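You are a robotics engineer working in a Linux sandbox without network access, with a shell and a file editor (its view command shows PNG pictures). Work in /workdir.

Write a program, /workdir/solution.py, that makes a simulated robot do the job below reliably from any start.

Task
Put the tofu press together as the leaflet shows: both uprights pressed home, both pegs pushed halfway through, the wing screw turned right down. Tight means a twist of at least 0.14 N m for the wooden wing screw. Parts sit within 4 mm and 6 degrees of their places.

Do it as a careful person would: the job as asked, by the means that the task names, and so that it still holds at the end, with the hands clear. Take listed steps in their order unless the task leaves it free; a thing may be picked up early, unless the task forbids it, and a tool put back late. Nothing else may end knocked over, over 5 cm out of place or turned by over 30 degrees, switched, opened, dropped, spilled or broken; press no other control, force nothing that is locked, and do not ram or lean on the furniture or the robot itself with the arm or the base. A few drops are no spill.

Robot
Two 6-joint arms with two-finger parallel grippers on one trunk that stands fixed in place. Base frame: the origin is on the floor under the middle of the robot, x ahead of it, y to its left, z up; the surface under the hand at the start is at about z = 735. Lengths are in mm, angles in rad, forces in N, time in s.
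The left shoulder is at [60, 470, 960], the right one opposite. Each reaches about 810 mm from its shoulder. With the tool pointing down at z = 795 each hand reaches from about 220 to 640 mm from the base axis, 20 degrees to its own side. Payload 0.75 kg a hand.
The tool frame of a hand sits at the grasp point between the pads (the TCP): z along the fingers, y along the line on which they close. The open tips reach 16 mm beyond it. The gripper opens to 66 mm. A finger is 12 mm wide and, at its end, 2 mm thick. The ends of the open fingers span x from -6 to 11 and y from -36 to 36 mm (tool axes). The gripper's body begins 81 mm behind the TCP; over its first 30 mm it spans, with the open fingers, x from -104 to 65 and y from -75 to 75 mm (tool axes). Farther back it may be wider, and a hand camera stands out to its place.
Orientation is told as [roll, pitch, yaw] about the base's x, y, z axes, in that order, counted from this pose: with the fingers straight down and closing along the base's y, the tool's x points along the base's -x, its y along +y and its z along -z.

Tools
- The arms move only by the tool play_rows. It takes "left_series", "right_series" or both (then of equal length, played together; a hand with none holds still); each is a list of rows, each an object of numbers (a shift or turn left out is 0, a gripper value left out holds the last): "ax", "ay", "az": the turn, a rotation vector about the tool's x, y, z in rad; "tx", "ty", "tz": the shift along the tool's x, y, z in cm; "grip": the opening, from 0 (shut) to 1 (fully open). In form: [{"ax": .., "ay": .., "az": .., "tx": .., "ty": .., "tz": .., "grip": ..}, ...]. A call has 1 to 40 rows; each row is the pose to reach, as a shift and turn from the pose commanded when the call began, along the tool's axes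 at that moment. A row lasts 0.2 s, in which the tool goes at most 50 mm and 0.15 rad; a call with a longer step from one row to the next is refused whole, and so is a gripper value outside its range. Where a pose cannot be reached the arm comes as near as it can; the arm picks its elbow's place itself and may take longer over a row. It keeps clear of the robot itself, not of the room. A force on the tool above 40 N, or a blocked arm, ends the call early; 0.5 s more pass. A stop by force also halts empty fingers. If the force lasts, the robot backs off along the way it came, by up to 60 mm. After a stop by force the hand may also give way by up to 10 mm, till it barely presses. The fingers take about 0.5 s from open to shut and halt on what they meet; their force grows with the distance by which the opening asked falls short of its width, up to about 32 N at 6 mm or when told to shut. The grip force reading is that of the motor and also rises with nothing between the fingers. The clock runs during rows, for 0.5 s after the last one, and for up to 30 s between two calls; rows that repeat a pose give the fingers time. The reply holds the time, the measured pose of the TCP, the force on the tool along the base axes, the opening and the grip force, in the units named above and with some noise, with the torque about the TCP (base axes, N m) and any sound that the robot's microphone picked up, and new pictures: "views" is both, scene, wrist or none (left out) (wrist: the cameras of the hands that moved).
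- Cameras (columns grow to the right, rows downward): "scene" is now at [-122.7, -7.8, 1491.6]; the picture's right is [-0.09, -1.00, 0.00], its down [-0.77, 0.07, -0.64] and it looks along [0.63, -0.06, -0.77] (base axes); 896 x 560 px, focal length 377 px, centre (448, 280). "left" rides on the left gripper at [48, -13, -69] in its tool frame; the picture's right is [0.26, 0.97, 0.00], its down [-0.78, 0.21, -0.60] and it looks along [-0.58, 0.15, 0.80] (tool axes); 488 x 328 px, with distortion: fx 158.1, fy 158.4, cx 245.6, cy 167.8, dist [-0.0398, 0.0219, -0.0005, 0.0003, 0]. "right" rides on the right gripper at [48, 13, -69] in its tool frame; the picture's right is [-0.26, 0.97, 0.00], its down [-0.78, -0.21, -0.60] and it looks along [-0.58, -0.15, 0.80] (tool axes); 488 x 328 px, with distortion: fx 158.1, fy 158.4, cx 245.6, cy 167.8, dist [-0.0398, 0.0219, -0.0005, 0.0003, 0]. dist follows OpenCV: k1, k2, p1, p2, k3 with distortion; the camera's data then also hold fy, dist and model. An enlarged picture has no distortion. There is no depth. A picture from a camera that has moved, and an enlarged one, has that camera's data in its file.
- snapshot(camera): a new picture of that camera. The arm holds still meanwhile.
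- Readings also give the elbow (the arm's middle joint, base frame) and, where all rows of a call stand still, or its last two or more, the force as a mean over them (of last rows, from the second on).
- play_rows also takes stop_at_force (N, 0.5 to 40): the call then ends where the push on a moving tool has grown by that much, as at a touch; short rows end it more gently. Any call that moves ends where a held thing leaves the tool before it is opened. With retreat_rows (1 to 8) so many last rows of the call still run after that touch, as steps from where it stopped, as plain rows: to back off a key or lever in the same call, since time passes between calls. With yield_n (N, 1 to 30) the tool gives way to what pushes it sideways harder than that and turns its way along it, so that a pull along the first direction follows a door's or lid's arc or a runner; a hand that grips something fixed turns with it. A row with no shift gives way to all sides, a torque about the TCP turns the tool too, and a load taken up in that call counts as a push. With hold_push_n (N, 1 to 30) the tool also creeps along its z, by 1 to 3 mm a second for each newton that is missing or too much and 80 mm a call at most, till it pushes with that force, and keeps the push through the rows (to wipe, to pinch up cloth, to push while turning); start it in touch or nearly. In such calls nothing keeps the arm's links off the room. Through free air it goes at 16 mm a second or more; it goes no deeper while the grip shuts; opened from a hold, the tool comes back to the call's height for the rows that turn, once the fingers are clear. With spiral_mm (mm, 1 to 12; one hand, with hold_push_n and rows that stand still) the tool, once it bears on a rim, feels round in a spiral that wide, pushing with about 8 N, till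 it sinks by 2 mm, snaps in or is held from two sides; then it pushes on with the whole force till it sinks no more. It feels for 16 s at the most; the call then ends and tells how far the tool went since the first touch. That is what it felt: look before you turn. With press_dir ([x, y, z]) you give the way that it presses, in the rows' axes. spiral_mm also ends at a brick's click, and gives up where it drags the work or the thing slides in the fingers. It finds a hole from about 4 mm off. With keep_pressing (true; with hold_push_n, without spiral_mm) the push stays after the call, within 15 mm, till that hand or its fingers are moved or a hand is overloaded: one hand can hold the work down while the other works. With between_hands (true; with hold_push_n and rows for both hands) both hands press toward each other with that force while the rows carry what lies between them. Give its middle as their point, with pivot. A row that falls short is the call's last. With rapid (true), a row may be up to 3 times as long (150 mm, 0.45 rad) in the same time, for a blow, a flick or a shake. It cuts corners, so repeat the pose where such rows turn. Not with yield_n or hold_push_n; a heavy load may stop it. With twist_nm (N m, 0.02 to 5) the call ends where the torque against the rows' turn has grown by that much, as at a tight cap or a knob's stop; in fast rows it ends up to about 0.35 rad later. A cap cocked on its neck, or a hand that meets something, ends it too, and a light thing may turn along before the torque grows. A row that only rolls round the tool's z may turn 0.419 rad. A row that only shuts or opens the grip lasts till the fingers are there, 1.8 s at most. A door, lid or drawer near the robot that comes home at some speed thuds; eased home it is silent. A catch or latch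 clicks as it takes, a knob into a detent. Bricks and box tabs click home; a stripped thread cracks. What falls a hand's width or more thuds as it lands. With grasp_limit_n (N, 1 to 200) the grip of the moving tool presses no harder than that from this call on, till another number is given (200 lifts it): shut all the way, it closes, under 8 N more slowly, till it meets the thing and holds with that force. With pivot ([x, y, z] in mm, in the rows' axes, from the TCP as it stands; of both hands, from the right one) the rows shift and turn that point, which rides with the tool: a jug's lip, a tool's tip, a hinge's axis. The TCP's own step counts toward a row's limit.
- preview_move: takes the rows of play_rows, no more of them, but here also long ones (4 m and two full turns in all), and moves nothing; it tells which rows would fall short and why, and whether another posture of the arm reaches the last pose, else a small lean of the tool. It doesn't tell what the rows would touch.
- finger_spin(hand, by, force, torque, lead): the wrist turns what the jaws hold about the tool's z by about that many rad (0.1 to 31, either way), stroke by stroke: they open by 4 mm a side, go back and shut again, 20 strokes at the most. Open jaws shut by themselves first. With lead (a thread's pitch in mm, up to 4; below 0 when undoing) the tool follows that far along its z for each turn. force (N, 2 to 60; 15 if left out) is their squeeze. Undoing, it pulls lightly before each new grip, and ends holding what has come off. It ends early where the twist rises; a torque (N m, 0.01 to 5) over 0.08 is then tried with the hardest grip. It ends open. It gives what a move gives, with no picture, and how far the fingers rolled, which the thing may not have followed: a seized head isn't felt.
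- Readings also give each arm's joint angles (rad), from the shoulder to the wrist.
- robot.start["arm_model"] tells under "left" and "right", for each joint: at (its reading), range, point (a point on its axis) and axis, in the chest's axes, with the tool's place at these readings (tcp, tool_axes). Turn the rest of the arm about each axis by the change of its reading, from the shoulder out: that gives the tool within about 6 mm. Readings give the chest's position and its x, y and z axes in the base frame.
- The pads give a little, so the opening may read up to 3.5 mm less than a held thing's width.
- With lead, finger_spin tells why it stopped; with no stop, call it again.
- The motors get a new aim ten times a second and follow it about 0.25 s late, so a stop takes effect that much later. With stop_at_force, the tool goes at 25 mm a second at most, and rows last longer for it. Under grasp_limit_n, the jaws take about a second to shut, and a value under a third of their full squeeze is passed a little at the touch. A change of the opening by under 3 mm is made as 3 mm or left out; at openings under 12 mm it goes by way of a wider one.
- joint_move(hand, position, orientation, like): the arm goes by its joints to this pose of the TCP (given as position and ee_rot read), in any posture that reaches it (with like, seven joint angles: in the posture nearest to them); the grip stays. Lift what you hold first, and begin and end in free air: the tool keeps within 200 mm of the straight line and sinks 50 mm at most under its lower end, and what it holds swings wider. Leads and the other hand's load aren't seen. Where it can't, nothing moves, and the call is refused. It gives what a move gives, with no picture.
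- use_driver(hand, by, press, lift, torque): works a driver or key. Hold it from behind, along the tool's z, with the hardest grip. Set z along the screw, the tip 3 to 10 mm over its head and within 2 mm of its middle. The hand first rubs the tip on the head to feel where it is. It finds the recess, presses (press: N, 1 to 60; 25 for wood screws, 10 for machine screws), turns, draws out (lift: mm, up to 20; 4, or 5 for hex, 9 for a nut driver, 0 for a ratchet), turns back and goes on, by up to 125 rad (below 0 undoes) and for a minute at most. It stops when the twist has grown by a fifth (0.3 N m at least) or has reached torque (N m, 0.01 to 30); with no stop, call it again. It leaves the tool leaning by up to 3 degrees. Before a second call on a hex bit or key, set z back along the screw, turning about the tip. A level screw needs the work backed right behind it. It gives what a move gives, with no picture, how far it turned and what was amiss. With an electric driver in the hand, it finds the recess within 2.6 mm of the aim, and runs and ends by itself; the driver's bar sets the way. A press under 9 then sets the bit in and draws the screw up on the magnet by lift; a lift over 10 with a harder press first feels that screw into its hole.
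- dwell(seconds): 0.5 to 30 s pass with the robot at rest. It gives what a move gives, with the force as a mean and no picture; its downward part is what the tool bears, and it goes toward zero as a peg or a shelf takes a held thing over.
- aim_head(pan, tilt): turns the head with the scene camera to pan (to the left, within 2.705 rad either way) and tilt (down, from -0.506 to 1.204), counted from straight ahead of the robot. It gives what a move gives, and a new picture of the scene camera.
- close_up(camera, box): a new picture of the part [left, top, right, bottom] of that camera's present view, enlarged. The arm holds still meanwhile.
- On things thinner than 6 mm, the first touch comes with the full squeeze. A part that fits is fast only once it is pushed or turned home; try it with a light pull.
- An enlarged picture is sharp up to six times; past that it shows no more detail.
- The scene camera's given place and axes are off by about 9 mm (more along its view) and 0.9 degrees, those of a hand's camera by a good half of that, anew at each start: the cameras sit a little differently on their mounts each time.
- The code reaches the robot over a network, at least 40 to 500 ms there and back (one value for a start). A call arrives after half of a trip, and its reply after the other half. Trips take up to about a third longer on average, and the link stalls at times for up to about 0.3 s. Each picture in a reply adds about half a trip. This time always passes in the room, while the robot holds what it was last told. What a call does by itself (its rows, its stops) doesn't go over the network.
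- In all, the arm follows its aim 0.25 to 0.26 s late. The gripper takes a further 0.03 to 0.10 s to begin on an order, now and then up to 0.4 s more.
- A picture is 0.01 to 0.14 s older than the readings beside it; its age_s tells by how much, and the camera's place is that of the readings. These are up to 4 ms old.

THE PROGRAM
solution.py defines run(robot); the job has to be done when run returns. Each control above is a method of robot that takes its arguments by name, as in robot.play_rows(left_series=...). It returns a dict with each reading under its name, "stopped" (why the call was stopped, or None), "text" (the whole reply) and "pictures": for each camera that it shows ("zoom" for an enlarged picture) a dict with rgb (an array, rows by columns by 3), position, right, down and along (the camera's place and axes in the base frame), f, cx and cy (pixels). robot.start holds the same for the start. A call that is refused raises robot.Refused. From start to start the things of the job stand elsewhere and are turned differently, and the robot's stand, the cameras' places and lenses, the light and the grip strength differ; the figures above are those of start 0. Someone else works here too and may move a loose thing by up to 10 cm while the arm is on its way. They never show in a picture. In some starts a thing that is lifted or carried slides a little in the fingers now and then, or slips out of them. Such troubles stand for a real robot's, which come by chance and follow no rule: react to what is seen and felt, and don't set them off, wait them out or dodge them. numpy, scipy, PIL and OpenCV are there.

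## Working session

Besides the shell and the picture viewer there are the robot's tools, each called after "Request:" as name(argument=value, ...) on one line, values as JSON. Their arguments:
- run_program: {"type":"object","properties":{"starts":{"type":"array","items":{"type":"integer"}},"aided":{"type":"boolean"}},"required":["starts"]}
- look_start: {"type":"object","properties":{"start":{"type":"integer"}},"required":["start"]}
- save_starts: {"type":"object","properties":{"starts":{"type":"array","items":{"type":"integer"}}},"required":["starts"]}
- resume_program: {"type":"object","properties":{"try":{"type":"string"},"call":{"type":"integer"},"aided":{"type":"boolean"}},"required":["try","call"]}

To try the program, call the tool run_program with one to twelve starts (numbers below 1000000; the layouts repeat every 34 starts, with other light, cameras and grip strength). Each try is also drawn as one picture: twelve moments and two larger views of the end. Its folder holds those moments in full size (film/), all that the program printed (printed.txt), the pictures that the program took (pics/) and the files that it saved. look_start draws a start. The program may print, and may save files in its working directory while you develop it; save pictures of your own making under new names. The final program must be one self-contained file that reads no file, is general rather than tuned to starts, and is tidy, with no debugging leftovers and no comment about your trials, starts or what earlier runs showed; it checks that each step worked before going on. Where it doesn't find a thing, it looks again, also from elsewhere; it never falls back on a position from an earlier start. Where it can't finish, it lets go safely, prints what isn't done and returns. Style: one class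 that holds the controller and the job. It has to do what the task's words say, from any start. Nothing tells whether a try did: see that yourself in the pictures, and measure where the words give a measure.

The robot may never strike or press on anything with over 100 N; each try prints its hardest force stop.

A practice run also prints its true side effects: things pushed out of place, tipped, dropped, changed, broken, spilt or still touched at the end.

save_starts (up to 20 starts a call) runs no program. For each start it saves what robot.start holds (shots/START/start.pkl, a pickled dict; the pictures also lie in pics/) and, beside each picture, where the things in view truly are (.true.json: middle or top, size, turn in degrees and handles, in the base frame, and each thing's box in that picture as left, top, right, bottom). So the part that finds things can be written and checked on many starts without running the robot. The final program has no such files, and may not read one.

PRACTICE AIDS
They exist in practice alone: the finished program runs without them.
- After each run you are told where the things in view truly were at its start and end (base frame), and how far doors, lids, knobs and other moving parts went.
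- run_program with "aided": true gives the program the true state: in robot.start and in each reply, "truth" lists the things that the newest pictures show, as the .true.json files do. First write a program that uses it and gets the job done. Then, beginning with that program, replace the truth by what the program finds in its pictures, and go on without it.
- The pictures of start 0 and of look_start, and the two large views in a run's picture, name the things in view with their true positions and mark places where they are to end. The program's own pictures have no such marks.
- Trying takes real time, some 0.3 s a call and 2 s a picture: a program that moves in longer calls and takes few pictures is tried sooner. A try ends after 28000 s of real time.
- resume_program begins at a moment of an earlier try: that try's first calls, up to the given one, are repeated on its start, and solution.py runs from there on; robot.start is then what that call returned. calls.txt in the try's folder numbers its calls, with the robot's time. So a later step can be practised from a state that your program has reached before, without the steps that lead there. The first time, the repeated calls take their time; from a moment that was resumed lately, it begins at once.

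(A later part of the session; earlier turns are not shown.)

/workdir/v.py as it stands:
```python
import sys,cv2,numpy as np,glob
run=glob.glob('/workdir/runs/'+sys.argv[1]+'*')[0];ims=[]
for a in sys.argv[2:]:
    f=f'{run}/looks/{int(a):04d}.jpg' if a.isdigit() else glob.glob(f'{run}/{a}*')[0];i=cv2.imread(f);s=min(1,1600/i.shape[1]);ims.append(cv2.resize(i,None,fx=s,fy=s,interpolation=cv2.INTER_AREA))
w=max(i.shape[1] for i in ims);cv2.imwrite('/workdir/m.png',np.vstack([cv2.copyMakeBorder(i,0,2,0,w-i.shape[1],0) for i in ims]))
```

Request:
run_program(starts=[106,109,132,135])

```text
start 106: the program ran to its end; ended at 1173 s after 633 calls; force stops 0; side effects: tp screw is still touched; picture: runs/030_start106/film.png
truly, at the start (base frame, mm): long mould side middle [575.0, 270.0, 780.0], turned -90.0 degrees; short mould side middle [460.0, 270.0, 777.0], turned -90.0 degrees; locking peg middle [335.0, -230.0, 761.0], turned -90.0 degrees; long mould side middle [520.0, 270.0, 780.0], turned -90.0 degrees; short mould side middle [405.0, 270.0, 777.0], turned -90.0 degrees; locking peg middle [335.0, -285.0, 761.0], turned -90.0 degrees; pressing plate middle [483.0, -299.0, 766.0], turned 89.0 degrees; pressure block middle [443.0, -531.0, 757.0], turned -2.0 degrees; press beam middle [568.0, -335.0, 759.0], turned -90.0 degrees; press upright middle [288.0, 276.0, 760.0], turned -165.0 degrees; press upright middle [351.0, 270.0, 818.0], turned -134.0 degrees; wooden wing screw middle [274.0, -423.0, 762.0], turned -136.0 degrees; tofu press board middle [440.0, -30.0, 753.0], turned -90.0 degrees; tofu press base middle [490.0, -30.0, 759.0], turned -90.0 degrees; tofu press leaflet middle [736.0, -28.0, 868.0], turned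 -93.0 degrees; tea cloth middle [713.0, 405.0, 754.0], its own corners [[748.0, 460.0, 736.0], [735.0, 341.0, 736.0], [699.0, 419.0, 776.0], [701.0, 517.0, 736.0]], 24% lying open
truly, at the end (base frame, mm): long mould side middle [443.0, -29.0, 798.0], turned -89.0 degrees; short mould side middle [493.0, 36.0, 801.0], turned 1.0 degrees; locking peg middle [492.0, 78.0, 876.0], turned 91.0 degrees; long mould side middle [544.0, -29.0, 798.0], turned -90.0 degrees; short mould side middle [494.0, -95.0, 801.0], turned 180.0 degrees; locking peg middle [492.0, -138.0, 876.0], turned -89.0 degrees; pressing plate middle [494.0, -28.0, 790.0], turned 91.0 degrees; pressure block middle [494.0, -28.0, 809.0], turned 13.0 degrees; press beam middle [494.0, -29.0, 859.0], turned -89.0 degrees; press upright middle [495.0, -137.0, 824.0], turned 91.0 degrees; press upright middle [493.0, 79.0, 824.0], turned 91.0 degrees; wooden wing screw middle [370.0, -353.0, 833.0], turned 58.0 degrees; five-dot tile middle [289.0, 660.0, 740.0], turned 0.0 degrees; one-bamboo tile middle [320.0, 660.0, 740.0], turned 0.0 degrees; six-dot tile middle [258.0, 660.0, 740.0], turned -1.0 degrees; four-dot tile middle [350.0, 660.0, 740.0], turned -1.0 degrees
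 plan wing screw right cost 4.5 direct True w28.0 pad [0.  0.  4.3] tilt 18 (0.4s)
  look 588 all 0.78 base 0.00 0.0/0.0 | tool 0.2/0.0 | wing screw 1.2/1.4 0.76
  look 591 all 0.78 base 0.00 0.0/0.0 | tool 0.4/0.0 | wing screw 0.3/0.3 0.78
  grasp 594 right w28.0 gap 26.2 F33.2 tilt 20
  look 597 all 0.62 base 0.00 0.0/0.0 | tool 0.2/0.0 | wing screw 13.2/22.2 0.56
  meet cost 8.7 w15.0 pad [ 0.  0. 27.] at [321.5   1.  870.4] (0.6s)
  look 602 all 0.64 base 0.77 0.2/0.0 | tool 0.3/0.2 | tool 1.5/0.4 | wing screw 0.7/10.0 0.51
  look 606 all 0.69 base 0.73 0.1/0.0 | tool 0.2/0.1 | tool 0.1/0.1 | wing screw 17.3/37.0 0.48
wing screw: the wing screw is not where it was
== ck 606 trouble t=1113.6 real=2542
  best_match 611 wing screw 0.66
  LAY ASIDE 611
wing screw: the wing screw has slipped
== ck 612 trouble t=1139.0 real=2597
  best_match 614 wing screw 0.54
  LAY ASIDE 614
wing screw: the wing screw has slipped
== ck 615 trouble t=1145.4 real=2615
  best_match 617 wing screw 0.55
  LAY ASIDE 617
wing screw: the wing screw has slipped
== ck 618 trouble t=1150.2 real=2628
  LAY ASIDE 618
wing screw: the wing screw has slipped
== ck 619 trouble t=1152.2 real=2633
  best_match 621 wing screw 0.55
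  LAY ASIDE 621
wing screw: the wing screw has slipped
== ck 622 trouble t=1156.0 real=2643
  best_match 624 wing screw 0.59
  LAY ASIDE 624
wing screw: the wing screw has slipped
== ck 625 trouble t=1160.4 real=2654
  best_match 627 wing screw 0.60
  LAY ASIDE 627
wing screw: the wing screw has slipped
== ck 628 trouble t=1164.8 real=2663
  LAY ASIDE 628
wing screw: the wing screw has slipped
== ck 629 trouble t=1166.8 real=2666
  best_match 631 wing screw 0.55
  LAY ASIDE 631
wing screw: the wing screw has slipped
the wing screw could not be fitted
  LAY ASIDE 632
the wing screw has slipped
Not done: wing screw
 END far long side: out -0.7 lag -0.4 aside 1.0 askew 0.3
 END near long side: out -1.0 lag -1.0 aside 0.9 askew 0.5
 END left short side: out -0.6 lag -0.2 aside 1.4 askew 1.1
 END right short side: out -0.6 lag -0.3 aside 0.3 askew 0.4
 END plate: out -1.3 lag -0.8 aside 0.6 askew 0.5
 END block: out -1.9 lag -1.8 aside 0.9 askew 0.2
 END left upright: out -0.0 lag -0.0 aside 1.0 askew 0.1
 END right upright: out -0.4 lag -0.4 aside 0.8 askew 0.7
 END beam: out -0.4 lag 0.1 aside 0.2 askew 0.5
 END left peg: out -0.5 lag -0.5 aside 0.8 askew 0.1
 END right peg: out 1.2 lag 1.2 aside 0.9 askew 0.1
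base [492.6 -30.5 771.4] -0.1 t=1173.0 calls 633 real=2680

start 109: the program ran to its end; ended at 1945 s after 1017 calls; force stops 0; side effects: none; picture: runs/030_start109/film.png
truly, at the start (base frame, mm): long mould side middle [675.0, 270.0, 780.0], turned -90.0 degrees; short mould side middle [560.0, 270.0, 777.0], turned -90.0 degrees; locking peg middle [435.0, -230.0, 761.0], turned -90.0 degrees; long mould side middle [620.0, 270.0, 780.0], turned -90.0 degrees; short mould side middle [505.0, 270.0, 777.0], turned -90.0 degrees; locking peg middle [435.0, -285.0, 761.0], turned -90.0 degrees; pressing plate middle [564.0, -246.0, 766.0], turned 103.0 degrees; press beam middle [668.0, -335.0, 759.0], turned -90.0 degrees; press upright middle [419.0, 421.0, 760.0], turned 90.0 degrees; press upright middle [374.0, 207.0, 760.0], turned 166.0 degrees; wooden wing screw middle [590.0, -386.0, 762.0], turned 90.0 degrees; tofu press board middle [540.0, -30.0, 753.0], turned -90.0 degrees; tofu press base middle [590.0, -30.0, 759.0], turned -90.0 degrees
truly, at the end (base frame, mm): long mould side middle [541.0, -32.0, 798.0], turned -89.0 degrees; short mould side middle [591.0, -97.0, 801.0], turned -179.0 degrees; locking peg middle [589.0, 77.0, 876.0], turned -89.0 degrees; long mould side middle [641.0, -30.0, 798.0], turned -89.0 degrees; short mould side middle [589.0, 34.0, 801.0], turned 1.0 degrees; locking peg middle [592.0, -139.0, 876.0], turned -92.0 degrees; pressing plate middle [590.0, -31.0, 790.0], turned 91.0 degrees; pressure block middle [590.0, -31.0, 809.0], turned -63.0 degrees; press beam middle [591.0, -31.0, 859.0], turned -89.0 degrees; press upright middle [589.0, 77.0, 824.0], turned 91.0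 degrees; press upright middle [593.0, -139.0, 824.0], turned 90.0 degrees; wooden wing screw middle [591.0, -31.0, 873.0], turned 105.0 degrees; nine-dot tile middle [298.0, 660.0, 740.0], turned 0.0 degrees; seven-dot tile middle [328.0, 660.0, 740.0], turned 0.0 degrees; eight-dot tile middle [267.0, 660.0, 740.0], turned 0.0 degrees; six-dot tile middle [358.0, 660.0, 740.0], turned -1.0 degrees
  stroke 970 4 halted False out -0.8 head 15 base 1.9 Tz 0.77 gap 52.8
  look 974 all 0.82 base 0.93 0.4/0.1 | tool 0.6/0.1 | wing screw 0.0/0.8 0.52 | beam 0.1/0.1 0.82
 DONE wing screw: out -0.9 lag -0.9 aside 0.0 askew 0.2
== ck 974  t=1851.0 real=3692
## left peg
  look 978 all 0.84 base 0.92 0.0/0.0 | peg 3.9/0.7 0.92 | upright 0.0/0.1 0.98
 PUSH left peg: out 3.7 lag 3.7 aside 0.6 askew 0.7
  look 983 all 0.80 base 0.77 0.1/0.0 | tool 0.5/0.3 | peg 0.1/0.2 0.88
  look 986 all 0.80 base 0.82 0.0/0.0 | tool 0.1/0.2 | peg 0.1/0.1 0.85
  grasp 988 left w8.0 gap 7.3 F31.3 tilt 76
 held left peg: out 0.4 lag 0.5 aside 0.4 askew 0.8
  look 995 all 0.84 base 0.92 0.0/0.0 | peg 0.3/0.8 0.94 | upright 0.0/0.1 0.94
 DONE left peg: out 0.1 lag 0.1 aside 0.6 askew 0.8
== ck 995  t=1900.0 real=3789
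## right peg
  look 996 all 0.83 base 0.89 0.0/0.0 | peg 0.6/2.6 0.94 | upright 0.0/0.0 0.92
 PUSH right peg: out -2.5 lag -2.3 aside 0.6 askew 2.6
  look 1000 all 0.83 base 0.85 0.0/0.0 | tool 0.4/0.1 | peg 0.1/0.1 0.88
  look 1004 all 0.83 base 0.87 0.0/0.0 | tool 0.3/0.1 | peg 0.1/0.1 0.88
  settle 1007 x3 True tol 1.0 miss 1.3
  grasp 1008 right w8.0 gap 7.3 F30.8 tilt 81
  settle 1011 x3 True tol 1.0 miss 0.8
 held right peg: out -0.7 lag -0.5 aside 0.4 askew 2.8
  look 1016 all 0.83 base 0.89 0.0/0.0 | peg 0.3/2.7 0.94 | upright 0.0/0.0 0.90
 DONE right peg: out -0.8 lag -0.6 aside 0.7 askew 2.7
== ck 1016  t=1943.6 real=3873
  look 1017 all 0.92 base 0.93 0.0/0.0 | long side 0.0/0.0 0.55 | long side 0.2/0.1 0.98 | short side 0.1/0.6 0.91 | short side 0.3/0.4 0.84 | plate 0.2/0.1 0.99 | block 0.3/0.2 0.95 | upright 0.2/0.1 0.95 | upright 0.2/0.1 0.88 | beam 1.1/0.3 0.98 | peg 0.2/0.0 0.93 | peg 0.2/0.1 0.95 | wing screw 0.2/0.2 0.67
The tofu press is put together.
 END far long side: out -0.4 lag -0.2 aside 0.5 askew 0.3
 END near long side: out -0.6 lag -0.3 aside 0.8 askew 0.2
 END left short side: out 0.0 lag 0.2 aside 1.1 askew 0.4
 END right short side: out -0.5 lag 0.2 aside 0.6 askew 0.6
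 END plate: out 0.4 lag 0.6 aside 1.3 askew 0.4
 END block: out 0.2 lag 0.3 aside 0.8 askew 0.5
 END left upright: out -0.0 lag -0.0 aside 0.3 askew 0.4
 END right upright: out -0.3 lag -0.2 aside 0.8 askew 0.7
 END beam: out -0.3 lag 0.4 aside 0.6 askew 0.7
 END left peg: out 0.3 lag 0.4 aside 0.5 askew 0.8
 END right peg: out -0.5 lag -0.3 aside 0.6 askew 2.8
 END wing screw: out -0.8 lag -0.8 aside 0.9 askew 0.3
base [603.   -7.9 771.3] 1.8 t=1943.6 calls 1017 real=3876

start 132: the program ran to its end; ended at 1632 s after 868 calls; force stops 0; side effects: none; picture: runs/030_start132/film.png
truly, at the start (base frame, mm): long mould side middle [575.0, 270.0, 780.0], turned -90.0 degrees; short mould side middle [460.0, 270.0, 777.0], turned -90.0 degrees; locking peg middle [335.0, -230.0, 761.0], turned -90.0 degrees; long mould side middle [520.0, 270.0, 780.0], turned -90.0 degrees; short mould side middle [405.0, 270.0, 777.0], turned -90.0 degrees; locking peg middle [335.0, -285.0, 761.0], turned -90.0 degrees; pressing plate middle [459.0, -242.0, 766.0], turned -8.0 degrees; pressure block middle [336.0, -547.0, 757.0], turned -172.0 degrees; press beam middle [568.0, -335.0, 759.0], turned -90.0 degrees; press upright middle [435.0, 375.0, 760.0], turned 77.0 degrees; press upright middle [317.0, 197.0, 760.0], turned 175.0 degrees; wooden wing screw middle [386.0, -364.0, 762.0], turned -62.0 degrees; tofu press board middle [440.0, -30.0, 753.0], turned -90.0 degrees; tofu press base middle [490.0, -30.0, 759.0], turned -90.0 degrees; tea cloth middle [713.0, 405.0, 754.0], its own corners [[748.0, 460.0, 736.0], [735.0, 341.0, 736.0], [698.0, 419.0, 776.0], [701.0, 518.0, 736.0]], 24% lying open; nine-bamboo tile middle [442.0,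 660.0, 740.0], turned 0.0 degrees
truly, at the end (base frame, mm): long mould side middle [441.0, -29.0, 798.0], turned -90.0 degrees; short mould side middle [491.0, 36.0, 801.0], turned 0.0 degrees; locking peg middle [489.0, 79.0, 876.0], turned 91.0 degrees; long mould side middle [541.0, -29.0, 798.0], turned -90.0 degrees; short mould side middle [491.0, -94.0, 801.0], turned -179.0 degrees; locking peg middle [491.0, -138.0, 876.0], turned -90.0 degrees; pressing plate middle [489.0, -28.0, 790.0], turned -90.0 degrees; pressure block middle [489.0, -28.0, 809.0], turned -11.0 degrees; press beam middle [491.0, -29.0, 859.0], turned -90.0 degrees; press upright middle [490.0, 79.0, 824.0], turned 90.0 degrees; press upright middle [491.0, -137.0, 824.0], turned 90.0 degrees; wooden wing screw middle [491.0, -29.0, 873.0], turned 111.0 degrees; five-dot tile middle [289.0, 660.0, 740.0], turned 0.0 degrees; one-bamboo tile middle [319.0, 660.0, 740.0], turned 0.0 degrees; six-dot tile middle [258.0, 660.0, 740.0], turned -1.0 degrees; four-dot tile middle [350.0, 660.0, 740.0], turned -1.0 degrees
crew 0.2/0.2 0.80
  stroke 833 8 halted False out 0.5 head 37 base 1.4 Tz 0.23 gap 53.0
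  look 835 all 0.79 base 0.94 0.2/0.1 | tool 0.2/0.2 | wing screw 0.1/0.4 0.66
  stroke 836 7 halted False out 0.5 head 29 base 1.3 Tz 0.31 gap 53.0
  look 838 all 0.79 base 0.94 0.1/0.0 | tool 0.3/0.1 | wing screw 0.1/0.2 0.68
  stroke 839 6 halted False out 0.4 head 23 base 1.3 Tz 0.35 gap 53.0
  look 841 all 0.80 base 0.94 0.1/0.0 | tool 0.1/0.2 | wing screw 0.1/0.0 0.74
  stroke 842 6 halted False out 0.3 head 20 base 1.3 Tz 0.94 gap 53.4
  look 846 all 0.86 base 0.99 0.8/0.3 | tool 0.4/0.1 | wing screw 0.1/2.5 0.81 | beam 0.3/0.1 0.92
 DONE wing screw: out 0.3 lag 0.4 aside 0.3 askew 0.2
== ck 846  t=1582.2 real=3473
## left peg
  look 850 all 0.91 base 0.99 0.2/0.0 | peg 4.3/1.0 0.90 | upright 0.1/0.1 0.94
 PUSH left peg: out 3.2 lag 3.2 aside 0.7 askew 1.0
  look 854 all 0.89 base 0.99 0.1/0.0 | tool 0.1/0.5 | peg 0.1/0.1 0.89
  look 857 all 0.89 base 1.00 0.0/0.0 | tool 0.1/0.2 | peg 0.0/0.0 0.90
  grasp 860 left w8.0 gap 7.6 F26.2 tilt 90
 held left peg: out 0.3 lag 0.4 aside 0.6 askew 1.0
  look 866 all 0.91 base 1.00 0.0/0.0 | peg 0.4/0.9 0.92 | upright 0.0/0.0 0.90
 DONE left peg: out 0.3 lag 0.3 aside 0.7 askew 0.9
== ck 866  t=1629.8 real=3512
## right peg
  look 867 all 0.89 base 0.99 0.0/0.0 | peg 0.6/0.1 0.93 | upright 0.0/0.0 0.93
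 DONE right peg: out -0.7 lag -0.7 aside 0.8 askew 0.1
== ck 867  t=1629.8 real=3514
  look 868 all 0.94 base 0.96 0.0/0.0 | long side 0.0/0.0 0.00 | long side 0.2/0.1 0.97 | short side 0.1/0.4 0.86 | short side 0.4/1.0 0.92 | plate 0.1/0.0 1.00 | block 0.0/0.0 0.99 | upright 0.1/0.0 0.92 | upright 0.1/0.1 0.91 | beam 0.5/0.1 0.98 | peg 0.2/0.0 0.91 | peg 0.2/0.1 0.94 | wing screw 0.1/0.2 0.84
The tofu press is put together.
 END far long side: out -0.4 lag 0.0 aside 0.9 askew 0.3
 END near long side: out -0.9 lag -0.4 aside 1.2 askew 0.3
 END left short side: out -1.1 lag -0.0 aside 1.9 askew 1.1
 END right short side: out -0.8 lag -0.6 aside 0.6 askew 0.8
 END plate: out -0.4 lag -0.3 aside 1.3 askew 0.1
 END block: out -1.5 lag -1.3 aside 0.4 askew 0.4
 END left upright: out -0.8 lag -0.7 aside 0.8 askew 0.4
 END right upright: out 0.1 lag 0.1 aside 0.4 askew 0.7
 END beam: out -0.1 lag 0.0 aside 0.3 askew 0.3
 END left peg: out 0.3 lag 0.3 aside 0.7 askew 0.9
 END right peg: out -0.6 lag -0.6 aside 0.9 askew 0.1
 END wing screw: out 0.3 lag 0.3 aside 0.5 askew 0.2
base [492.8 -16.2 771.4] 0.9 t=1629.8 calls 868 real=3516

start 135: the program ran to its end; ended at 1492 s after 829 calls; force stops 0; side effects: none; picture: runs/030_start135/film.png
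truly, at the start (base frame, mm): long mould side middle [575.0, 270.0, 780.0], turned -90.0 degrees; short mould side middle [460.0, 270.0, 777.0], turned -90.0 degrees; locking peg middle [335.0, -230.0, 761.0], turned -90.0 degrees; long mould side middle [520.0, 270.0, 780.0], turned -90.0 degrees; short mould side middle [405.0, 270.0, 777.0], turned -90.0 degrees; locking peg middle [335.0, -285.0, 761.0], turned -90.0 degrees; pressing plate middle [458.0, -258.0, 766.0], turned 127.0 degrees; pressure block middle [414.0, -443.0, 775.0], turned -109.0 degrees; press beam middle [583.0, -363.0, 759.0], turned -93.0 degrees; press upright middle [300.0, 306.0, 760.0], turned 142.0 degrees; press upright middle [331.0, 205.0, 818.0], turned 11.0 degrees; wooden wing screw middle [318.0, -369.0, 762.0], turned 149.0 degrees; tofu press board middle [440.0, -30.0, 753.0], turned -90.0 degrees; tofu press base middle [490.0, -30.0, 759.0], turned -90.0 degrees; tofu press leaflet middle [747.0, -22.0, 868.0], turned -92.0 degrees
truly, at the end (base frame, mm): long mould side middle [440.0, -28.0, 798.0], turned -90.0 degrees; short mould side middle [489.0, 37.0, 801.0], turned -1.0 degrees; locking peg middle [489.0, 79.0, 876.0], turned 90.0 degrees; long mould side middle [540.0, -29.0, 798.0], turned -90.0 degrees; short mould side middle [490.0, -94.0, 801.0], turned 180.0 degrees; locking peg middle [489.0, -138.0, 876.0], turned -91.0 degrees; pressing plate middle [491.0, -30.0, 790.0], turned -90.0 degrees; pressure block middle [490.0, -29.0, 809.0], turned 155.0 degrees; press beam middle [490.0, -28.0, 859.0], turned -91.0 degrees; press upright middle [489.0, -137.0, 824.0], turned 90.0 degrees; press upright middle [490.0, 79.0, 824.0], turned 90.0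 degrees; wooden wing screw middle [490.0, -28.0, 873.0], turned 104.0 degrees; five-dot tile middle [289.0, 660.0, 740.0], turned 0.0 degrees; one-bamboo tile middle [319.0, 660.0, 740.0], turned 0.0 degrees; six-dot tile middle [258.0, 660.0, 740.0], turned -1.0 degrees; four-dot tile middle [350.0, 660.0, 740.0], turned -1.0 degrees
.1/0.4 0.78
  stroke 793 8 halted False out 0.8 head 27 base -0.1 Tz 0.32 gap 52.7
  look 795 all 0.82 base 0.97 0.1/0.0 | tool 0.3/0.1 | wing screw 0.1/0.6 0.73
  stroke 796 6 halted False out 0.7 head 20 base -0.1 Tz 0.39 gap 52.7
  look 798 all 0.79 base 0.97 0.1/0.0 | tool 0.3/0.2 | wing screw 0.1/0.3 0.74
  stroke 799 5 halted False out 0.7 head 15 base -0.1 Tz 0.41 gap 52.7
  look 801 all 0.79 base 0.98 0.2/0.0 | tool 0.5/0.1 | wing screw 0.1/0.3 0.76
  stroke 802 5 halted False out 0.6 head 12 base -0.1 Tz 0.94 gap 53.0
  look 806 all 0.85 base 0.98 0.3/0.3 | tool 0.3/0.1 | wing screw 0.1/2.4 0.81 | beam 0.1/0.1 0.90
 DONE wing screw: out 0.6 lag 0.6 aside 0.1 askew 0.1
== ck 806  t=1441.7 real=3350
## left peg
  look 810 all 0.83 base 0.99 0.0/0.0 | peg 0.5/0.3 0.90 | upright 0.0/0.0 0.95
 DONE left peg: out 0.7 lag 0.7 aside 0.6 askew 0.3
== ck 810  t=1453.1 real=3359
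## right peg
  look 811 all 0.83 base 0.98 0.1/0.0 | peg 0.3/0.1 0.92 | upright 0.1/0.0 0.94
 PUSH right peg: out -2.2 lag -2.2 aside 0.7 askew 0.1
  look 815 all 0.85 base 0.93 0.1/0.0 | tool 0.4/0.1 | peg 0.1/0.0 0.89
  look 819 all 0.83 base 0.96 0.0/0.0 | tool 0.2/0.0 | peg 0.1/0.0 0.89
  grasp 821 right w8.0 gap 7.1 F32.4 tilt 70
 held right peg: out 0.0 lag 0.0 aside 0.6 askew 0.3
  look 828 all 0.83 base 0.96 0.1/0.0 | peg 0.4/0.2 0.91 | upright 0.0/0.0 0.91
 DONE right peg: out 0.0 lag 0.1 aside 0.7 askew 0.2
== ck 828  t=1490.2 real=3393
  look 829 all 0.94 base 0.97 0.0/0.0 | long side 0.0/0.0 0.00 | long side 0.2/0.1 0.97 | short side 0.3/0.7 0.90 | short side 0.5/0.4 0.86 | plate 0.0/0.0 0.99 | block 0.4/0.2 0.94 | upright 0.0/0.0 0.96 | upright 0.0/0.0 0.93 | beam 0.3/0.2 0.99 | peg 0.1/0.1 0.91 | peg 0.2/0.1 0.92 | wing screw 0.4/0.2 0.83
The tofu press is put together.
 END far long side: out -0.6 lag -0.6 aside 0.2 askew 0.2
 END near long side: out -0.6 lag -0.5 aside 0.6 askew 0.2
 END left short side: out -0.4 lag -0.2 aside 1.4 askew 0.8
 END right short side: out -0.3 lag -0.3 aside 0.3 askew 0.9
 END plate: out -0.2 lag 0.6 aside 0.8 askew 0.9
 END block: out 0.3 lag 0.7 aside 0.8 askew 1.1
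 END left upright: out -0.2 lag -0.2 aside 0.3 askew 0.2
 END right upright: out -0.2 lag -0.2 aside 0.5 askew 0.9
 END beam: out -0.2 lag 0.2 aside 0.7 askew 0.6
 END left peg: out 0.6 lag 0.6 aside 0.6 askew 0.4
 END right peg: out 0.0 lag 0.0 aside 0.8 askew 0.3
 END wing screw: out 0.4 lag 0.4 aside 0.2 askew 0.1
base [486.2 -30.5 771.3] -0.4 t=1490.2 calls 829 real=3395
```

```bash
cd /workdir; f(){ grep -v "^  look.*base [0-9.]* 0\.[0-9]/" runs/$1/printed.txt | grep -v "settle\|held \|END\|stroke"; }; f 030_start106 | cut -c1-200 | sed -n 1,150p
```

```text
  find 7 beam [ 567.1 -336.5  759.3] [-0. -0.  1.] 0.87
  find 8 plate [ 482.3 -300.   766.2] [-0.  0.  1.] 0.92
  find 9 upright [290.9 276.6 759.8] [0.9 0.5 0. ] 0.90
  find 10 upright [354.1 270.2 817.3] [0. 0. 1.] 0.89
  find 11 block [ 441.9 -531.9  756.1] [-0. -1. -0.] 0.93
  find 12 wing screw [ 273.3 -424.1  761.1] [-0.6  0.8 -0.3] 0.72
  base [491.6 -31.  771. ] [ 0.   0.1 -0.1  0.5 -0.2  1.7] [-1.1  0.1 -0.3  3.7 -0.7  0.6]
== ck 34 prepared t=94.5 real=220
## far long side
  plan long side left cost 3.5 direct True w10.0 pad [ 0. 48. 21.] tilt 50 (0.1s)
  plan long side left cost 3.7 direct True w10.0 pad [ 0. 48. 21.] tilt 50 (0.1s)
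  grasp 44 left w10.0 gap 9.0 F32.9 tilt 50
== ck 47 fetched t=114.5 real=269
  feed 63 6.8/0.9 3.2/0.4 -0.2/0.2 F [-10.2   7.1   3.8]
 DONE far long side: out -0.3 lag -0.0 aside 0.4 askew 0.4
== ck 69  t=151.9 real=361
## near long side
  plan long side left cost 2.1 direct True w10.0 pad [ 0.  0. 21.] tilt 40 (0.1s)
  grasp 80 left w10.0 gap 9.0 F33.4 tilt 40
== ck 83 fetched t=177.6 real=412
  feed 94 8.9/0.2 7.5/1.4 4.9/0.8 0.2/1.1 F [-5.2  5.3  2.6]
 DONE near long side: out -0.4 lag -0.2 aside 1.2 askew 0.2
== ck 100  t=204.6 real=481
## left short side
  plan short side left cost 1.8 direct True w10.0 pad [  0.   0. -18.] tilt 40 (0.2s)
  plan short side left cost 2.0 direct True w10.0 pad [  0.   0. -18.] tilt 40 (0.2s)
  grasp 111 left w10.0 gap 8.8 F32.4 tilt 40
== ck 114 fetched t=229.8 real=535
  feed 131 62.5/0.9 57.3/1.7 55.9/0.3 52.6/0.4 F [-4.5  6.7  3.1]
  feed 139 52.2/0.8 42.6/0.8 32.0/0.6 28.7/0.3 25.1/0.5 23.7/1.0 20.8/0.4 F [ 1.4 -3.5  2.7]
  feed 145 20.7/1.0 12.4/0.6 4.6/0.5 2.7/0.5 0.5/0.5 F [-1.2  2.3  4.3]
 DONE left short side: out -0.6 lag -0.2 aside 1.2 askew 1.0
== ck 151  t=287.6 real=692
## right short side
  plan short side left cost 8.2 direct False w10.0 pad [  0. -32. -18.] tilt 50 (2.0s)
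  grasp 162 left w10.0 gap 8.8 F32.6 tilt 50
  meet cost 8.4 w10.0 pad [  0.   0. -18.] at [304.6 -21.3 861.1] (0.4s)
  grasp 179 right w10.0 gap 8.8 F32.9 tilt 18
== ck 183 fetched t=352.7 real=853
  feed 199 63.3/0.4 58.9/0.7 57.8/1.0 55.4/0.5 55.1/1.4 52.5/1.1 F [1.6 2.7 4. ]
  feed 209 51.8/1.1 43.0/1.1 33.4/1.2 33.7/2.1 29.2/1.8 28.8/3.0 28.1/2.8 27.6/2.5 21.0/0.8 F [-3.1 -4.1  1.7]
  feed 214 20.9/1.2 10.8/1.2 3.0/1.0 0.1/1.0 F [ 0.  -0.3  4.7]
 DONE right short side: out -0.6 lag -0.3 aside 0.3 askew 0.4
== ck 220  t=406.0 real=998
## plate
  plan plate right cost 2.4 direct True w21.6 pad [0. 0. 9.] tilt 30 (0.4s)
  grasp 229 right w21.6 gap 20.7 F33.0 tilt 30
== ck 232 fetched t=426.2 real=1031
  feed 246 63.7/0.7 58.4/0.9 58.4/1.1 55.6/1.1 52.7/0.9 F [2.4 1.7 2.9]
  feed 254 52.2/0.7 41.3/0.7 30.7/0.9 19.8/0.4 9.0/0.4 1.8/0.9 0.6/1.0 F [-9.6 -6.8  5.7]
 DONE plate: out -1.3 lag -1.0 aside 1.1 askew 0.3
== ck 260  t=469.1 real=1098
## block
  plan block right cost 2.4 direct True w44.0 pad [ 0.  0. 15.] tilt 50 (0.5s)
  grasp 272 right w44.0 gap 42.0 F33.0 tilt 50
== ck 275 fetched t=497.2 real=1124
  feed 288 52.4/0.5 49.6/0.3 45.8/0.2 42.9/0.3 F [1.8 2.7 2.8]
  feed 295 42.7/0.2 31.7/0.4 28.5/0.6 24.8/0.8 22.8/0.9 18.9/1.1 F [-1.6 -3.5  1.6]
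  feed 300 18.2/0.9 7.7/0.3 2.3/0.2 -1.8/0.4 F [-0.8  0.8  4.8]
 DONE block: out -1.9 lag -1.8 aside 0.9 askew 0.2
== ck 306  t=544.5 real=1203
## left upright
  plan upright left cost 10.3 direct False w32.0 pad [  0.   0. -22.] tilt 20 (0.1s)
  plan upright left cost 1.5 direct True w32.0 pad [ 0.  0. -6.] tilt 50 (0.1s)
  grasp 320 left w32.0 gap 31.0 F33.2 tilt 51
== ck 323 fetched t=580.1 real=1274
  feed 339 20.7/0.6 16.6/0.1 16.6/0.7 16.4/0.8 16.4/1.1 16.4/1.2 F [-0.1  2.1  7.7]
  feed 352 21.0/0.4 21.4/0.8 17.6/0.9 17.7/1.5 16.9/1.0 16.6/0.8 15.1/0.5 14.1/0.4 11.6/0.5 10.8/0.1 F [-4.4  2.8  2.9]
  feed 359 11.0/0.3 4.7/0.6 4.6/0.6 2.6/0.5 1.3/0.6 1.2/0.9 F [-10.6   5.3   6.3]
   SOUND 364 heard: snap
 DONE left upright: out 0.1 lag 0.1 aside 0.4 askew 0.3
== ck 368  t=654.4 real=1483
## right upright
  plan upright left cost 8.5 direct False w24.0 pad [ 0.  0. 38.] tilt 1 (0.3s)
  grasp 380 left w24.0 gap 23.1 F33.0 tilt 0
  meet cost 8.1 w32.0 pad [ 0.  0. -6.] at [344.  -81.4 870.3] (0.3s)
  grasp 397 right w32.0 gap 31.0 F33.2 tilt 62
== ck 401 fetched t=731.0 real=1638
  feed 414 20.3/0.4 18.8/0.5 15.7/0.4 13.8/0.1 11.0/0.6 F [-8.3 -2.8  4.8]
  feed 418 10.6/0.7 2.8/0.6 0.5/1.5 F [-11.8  -6.    6.6]
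   SOUND 422 heard: snap
 DONE right upright: out -0.6 lag -0.5 aside 0.7 askew 0.2
== ck 426  t=768.3 real=1736
## beam
  plan beam right cost 2.5 direct True w44.0 pad [0. 0. 2.] tilt 30 (0.1s)
  grasp 439 right w44.0 gap 43.6 F32.7 tilt 30
== ck 442 fetched t=793.0 real=1781
  feed 454 51.0/0.7 46.0/0.6 41.6/0.9 38.2/0.3 F [0.7 1.1 3.4]
  feed 461 37.9/0.3 26.4/1.4 14.4/1.3 4.0/0.4 1.2/0.7 0.0/0.5 F [11.9  9.5  2. ]
 DONE beam: out -0.4 lag 0.1 aside 0.4 askew 0.5
== ck 467  t=831.8 real=1875
## left peg
  plan peg right cost 8.6 direct False w8.0 pad [0. 0. 9.] tilt 0 (3.3s)
  plan peg right cost 8.7 direct False w8.0 pad [0. 0. 9.] tilt 0 (3.8s)
  grasp 477 right w8.0 gap 7.3 F33.0 tilt 0
  meet cost 8.5 w8.0 pad [  0.   0. -30.] at [318.   50.9 869.5] (3.0s)
  look 490 all 0.79 base 0.79 1.2/0.6 | tool 0.5/0.6 | tool 0.1/0.1 | peg 0.3/0.3 0.90
  grasp 492 left w8.0 gap 7.3 F33.3 tilt 82
== ck 496 fetched t=907.2 real=2018
  feed 512 55.2/0.3 52.6/1.1 49.1/1.2 48.3/1.0 48.0/1.2 47.7/1.2 43.0/0.7 F [-3.   4.2  2.3]
  feed 523 43.6/1.6 34.8/0.8 26.2/1.0 17.3/1.0 8.5/1.2 5.3/1.0 4.1/1.2 2.8/1.3 1.2/1.1 0.9/1.1 F [-4.5  4.8  4.1]
 DONE left peg: out -0.5 lag -0.5 aside 0.8 askew 0.1
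== ck 530  t=970.0 real=2177
## right peg
  plan peg right cost 9.9 direct True w8.0 pad [ 0.  0. -9.] tilt 0 (3.2s)
  grasp 539 right w8.0 gap 7.3 F33.0 tilt 0
== ck 542 fetched t=990.5 real=2226
  feed 556 55.6/0.4 51.2/1.4 50.3/1.7 48.8/1.2 48.3/1.3 48.0/1.2 44.6/0.3 F [-9.1 -7.2  0.8]
  feed 561 44.8/0.6 34.1/0.6 28.5/0.7 25.8/0.6 F [-11.1  -8.8  -0.3]
 PUSH right peg: out 27.2 lag 27.2 aside 0.6 askew 0.3
  grasp 578 right w8.0 gap 7.3 F32.9 tilt 70
 DONE right peg: out 1.2 lag 1.2 aside 0.9 askew 0.1
== ck 584  t=1070.9 real=2429
## wing screw
  plan wing screw right cost 4.5 direct True w28.0 pad [0.  0.  4.3] tilt 18 (0.4s)
  grasp 594 right w28.0 gap 26.2 F33.2 tilt 20
  meet cost 8.7 w15.0 pad [ 0.  0. 27.] at [321.5   1.  870.4] (0.6s)
wing screw: the wing screw is not where it was
== ck 606 trouble t=1113.6 real=2542
  best_match 611 wing screw 0.66
  LAY ASIDE 611
wing screw: the wing screw has slipped
== ck 612 trouble t=1139.0 real=2597
  best_match 614 wing screw 0.54
  LAY ASIDE 614
wing screw: the wing screw has slipped
== ck 615 trouble t=1145.4 real=2615
  best_match 617 wing screw 0.55
  LAY ASIDE 617
wing screw: the wing screw has slipped
== ck 618 trouble t=1150.2 real=2628
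  LAY ASIDE 618
wing screw: the wing screw has slipped
== ck 619 trouble t=1152.2 real=2633
  best_match 621 wing screw 0.55
  LAY ASIDE 621
wing screw: the wing screw has slipped
== ck 622 trouble t=1156.0 real=2643
  best_match 624 wing screw 0.59
  LAY ASIDE 624
wing screw: the wing screw has slipped
== ck 625 trouble t=1160.4 real=2654
  best_match 627 wing screw 0.60
  LAY ASIDE 627
wing screw: the wing screw has slipped
== ck 628 trouble t=1164.8 real=2663
  LAY ASIDE 628
wing screw: the wing screw has slipped
== ck 629 trouble t=1166.8 real=2666
  best_match 631 wing screw 0.55
```

```bash
cd /workdir; python3 v.py 030_start106 591 597 602 606; ls runs/030_start106/looks | tail -8
```

```text
0572.jpg
0576.jpg
0584.jpg
0588.jpg
0591.jpg
0597.jpg
0602.jpg
0606.jpg
```

View /workdir/m.png

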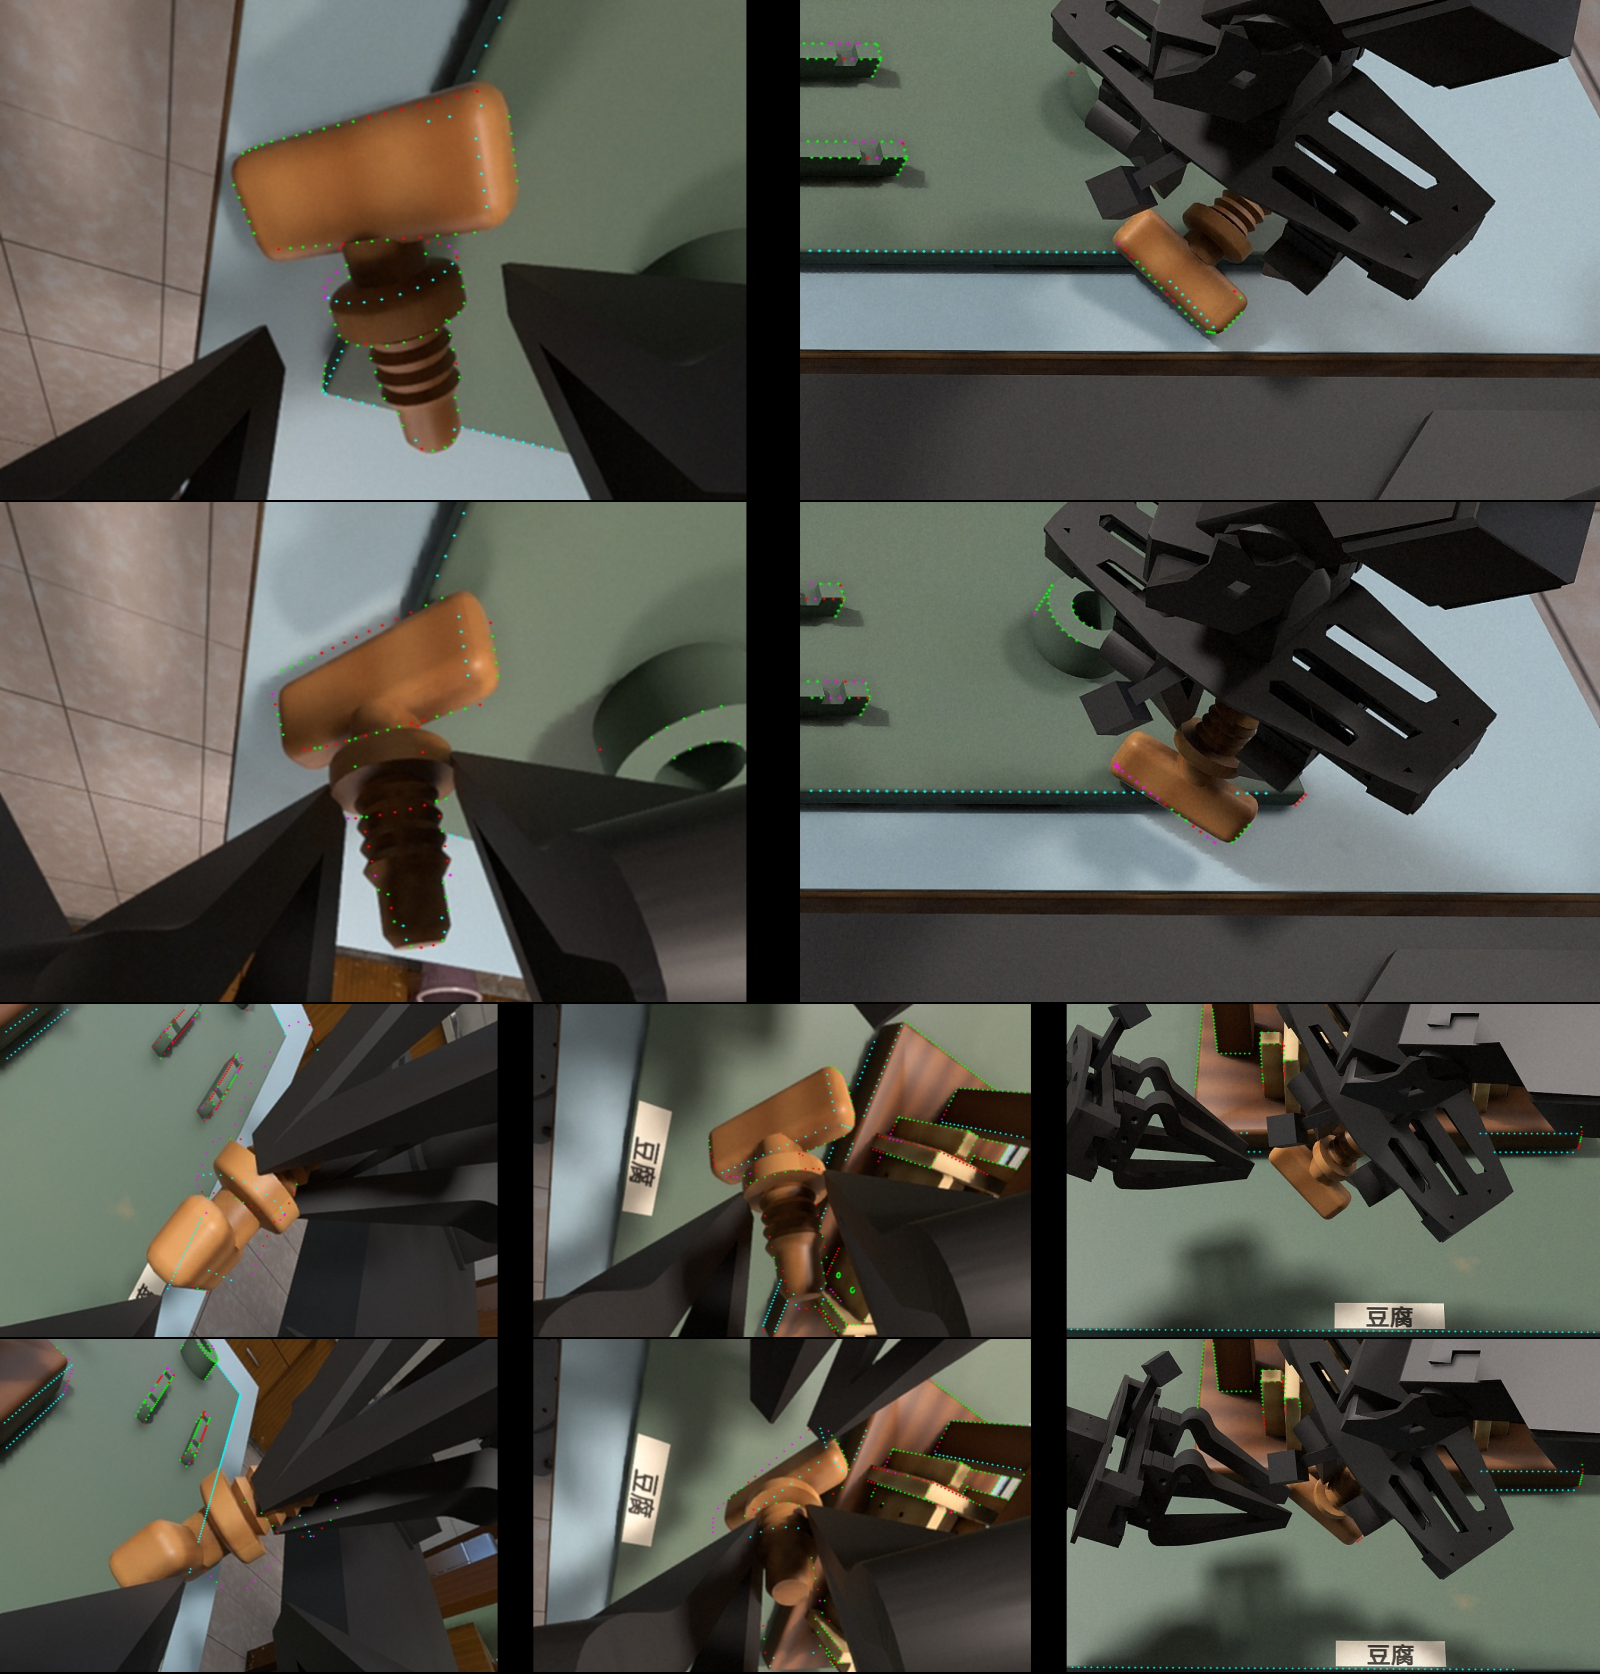

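```bash
cd /workdir; for r in runs/02[4-9]_* runs/030_*; do echo $r; grep -A9 "plan wing screw" $r/printed.txt | grep -A3 grasp | cut -c1-150 | head -4; done; cat src/h_arm.py | grep -n slipped; grep -h "left the tool\|STOPPED" runs/02[4-9]*/printed.txt runs/030*/printed.txt | cut -c1-150| grep -v torque
```

```text
runs/024_start18
runs/025_start34
runs/025_start35
runs/025_start36
runs/025_start37
runs/025_start38
runs/025_start39
runs/025_start40
runs/025_start41
runs/025_start42
runs/025_start43
runs/025_start44
runs/025_start45
runs/026_start18
runs/027_start18
runs/028_start105
  grasp 622 right w28.0 gap 26.5 F32.8 tilt 14
  look 625 all 0.81 base 0.00 0.0/0.0 | tool 0.3/0.1 | wing screw 0.6/0.7 0.85
== ck 625 fetched t=1060.4 real=2311
  look 629 all 0.90 base 0.98 0.4/0.1 | tool 1.2/0.2 | beam 0.2/0.1 0.93 | wing screw 0.3/0.4 0.84
runs/028_start109
runs/028_start114
  grasp 756 right w28.0 gap 26.0 F25.7 tilt 17
  look 759 all 0.76 base 0.00 0.0/0.0 | tool 0.4/0.2 | wing screw 0.2/0.2 0.84
== ck 759 fetched t=1217.3 real=2442
  look 763 all 0.90 base 0.98 0.0/0.0 | tool 0.7/0.1 | beam 0.1/0.1 0.97 | wing screw 0.7/1.3 0.82
runs/028_start117
  grasp 580 right w28.0 gap 26.5 F33.4 tilt 24
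  look 583 all 0.78 base 0.00 0.0/0.0 | tool 0.5/0.2 | wing screw 0.7/0.8 0.87
== ck 583 fetched t=1130.1 real=2325
  look 587 all 0.88 base 1.00 0.1/0.0 | tool 0.9/0.4 | beam 0.1/0.1 0.97 | wing screw 0.4/1.9 0.88
runs/029_start106
runs/029_start109
runs/029_start112
  grasp 615 right w28.0 gap 26.4 F32.9 tilt 11
  look 618 all 0.70 base 0.00 0.0/0.0 | tool 0.3/0.1 | wing screw 0.3/1.6 0.75
== ck 618 fetched t=1051.6 real=2365
  look 622 all 0.89 base 0.91 0.1/0.0 | tool 0.8/0.2 | beam 0.3/0.2 0.98 | wing screw 0.5/0.6 0.78
runs/029_start114
  grasp 670 right w28.0 gap 26.0 F25.8 tilt 15
  look 673 all 0.76 base 0.00 0.0/0.0 | tool 0.4/0.2 | wing screw 0.3/0.8 0.82
== ck 673 fetched t=1110.5 real=2400
  look 677 all 0.91 base 0.99 0.0/0.0 | tool 0.8/0.0 | beam 0.1/0.1 0.98 | wing screw 0.5/1.5 0.84
runs/030_start106
  grasp 594 right w28.0 gap 26.2 F33.2 tilt 20
  look 597 all 0.62 base 0.00 0.0/0.0 | tool 0.2/0.0 | wing screw 13.2/22.2 0.56
  meet cost 8.7 w15.0 pad [ 0.  0. 27.] at [321.5   1.  870.4] (0.6s)
  look 602 all 0.64 base 0.77 0.2/0.0 | tool 0.3/0.2 | tool 1.5/0.4 | wing screw 0.7/10.0 0.51
runs/030_start109
  grasp 628 right w28.0 gap 26.5 F30.7 tilt 4
  look 631 all 0.80 base 0.00 0.0/0.0 | tool 0.1/0.0 | wing screw 2.6/1.2 0.83
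== ck 631 fetched t=1122.1 real=2574
  look 635 all 0.89 base 0.95 0.2/0.1 | tool 0.7/0.0 | beam 0.1/0.1 0.96 | wing screw 1.5/0.3 0.79
runs/030_start132
  grasp 613 right w28.0 gap 26.6 F25.8 tilt 14
  look 616 all 0.71 base 0.00 0.0/0.0 | tool 0.6/0.1 | wing screw 2.8/0.6 0.72
== ck 616 fetched t=1077.6 real=2524
  look 620 all 0.91 base 0.99 0.2/0.1 | tool 0.6/0.1 | beam 0.1/0.1 0.97 | wing screw 2.6/2.1 0.85
runs/030_start135
  grasp 573 right w28.0 gap 25.8 F33.0 tilt 14
  look 576 all 0.70 base 0.00 0.0/0.0 | tool 0.2/0.0 | wing screw 1.9/3.8 0.80
== ck 576 fetched t=956.2 real=2261
  look 580 all 0.88 base 1.00 0.0/0.0 | tool 1.0/0.2 | beam 0.2/0.1 0.91 | wing screw 1.8/2.8 0.82
133:                raise Trouble(f"the {arm.held.name} has slipped")
   STOPPED 85 play_rows stopped in row 5 (left hand): the held thing left the tool; the commanded pose is now the measured one
near long side: the left arm was stopped: stopped in row 5 (left hand): the held thing left the tool; the commanded pose is now the measured one
   STOPPED 282 play_rows stopped in row 9 (right hand): the held thing left the tool; the commanded pose is now the measured one
block: the right arm was stopped: stopped in row 9 (right hand): the held thing left the tool; the commanded pose is now the measured one
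```

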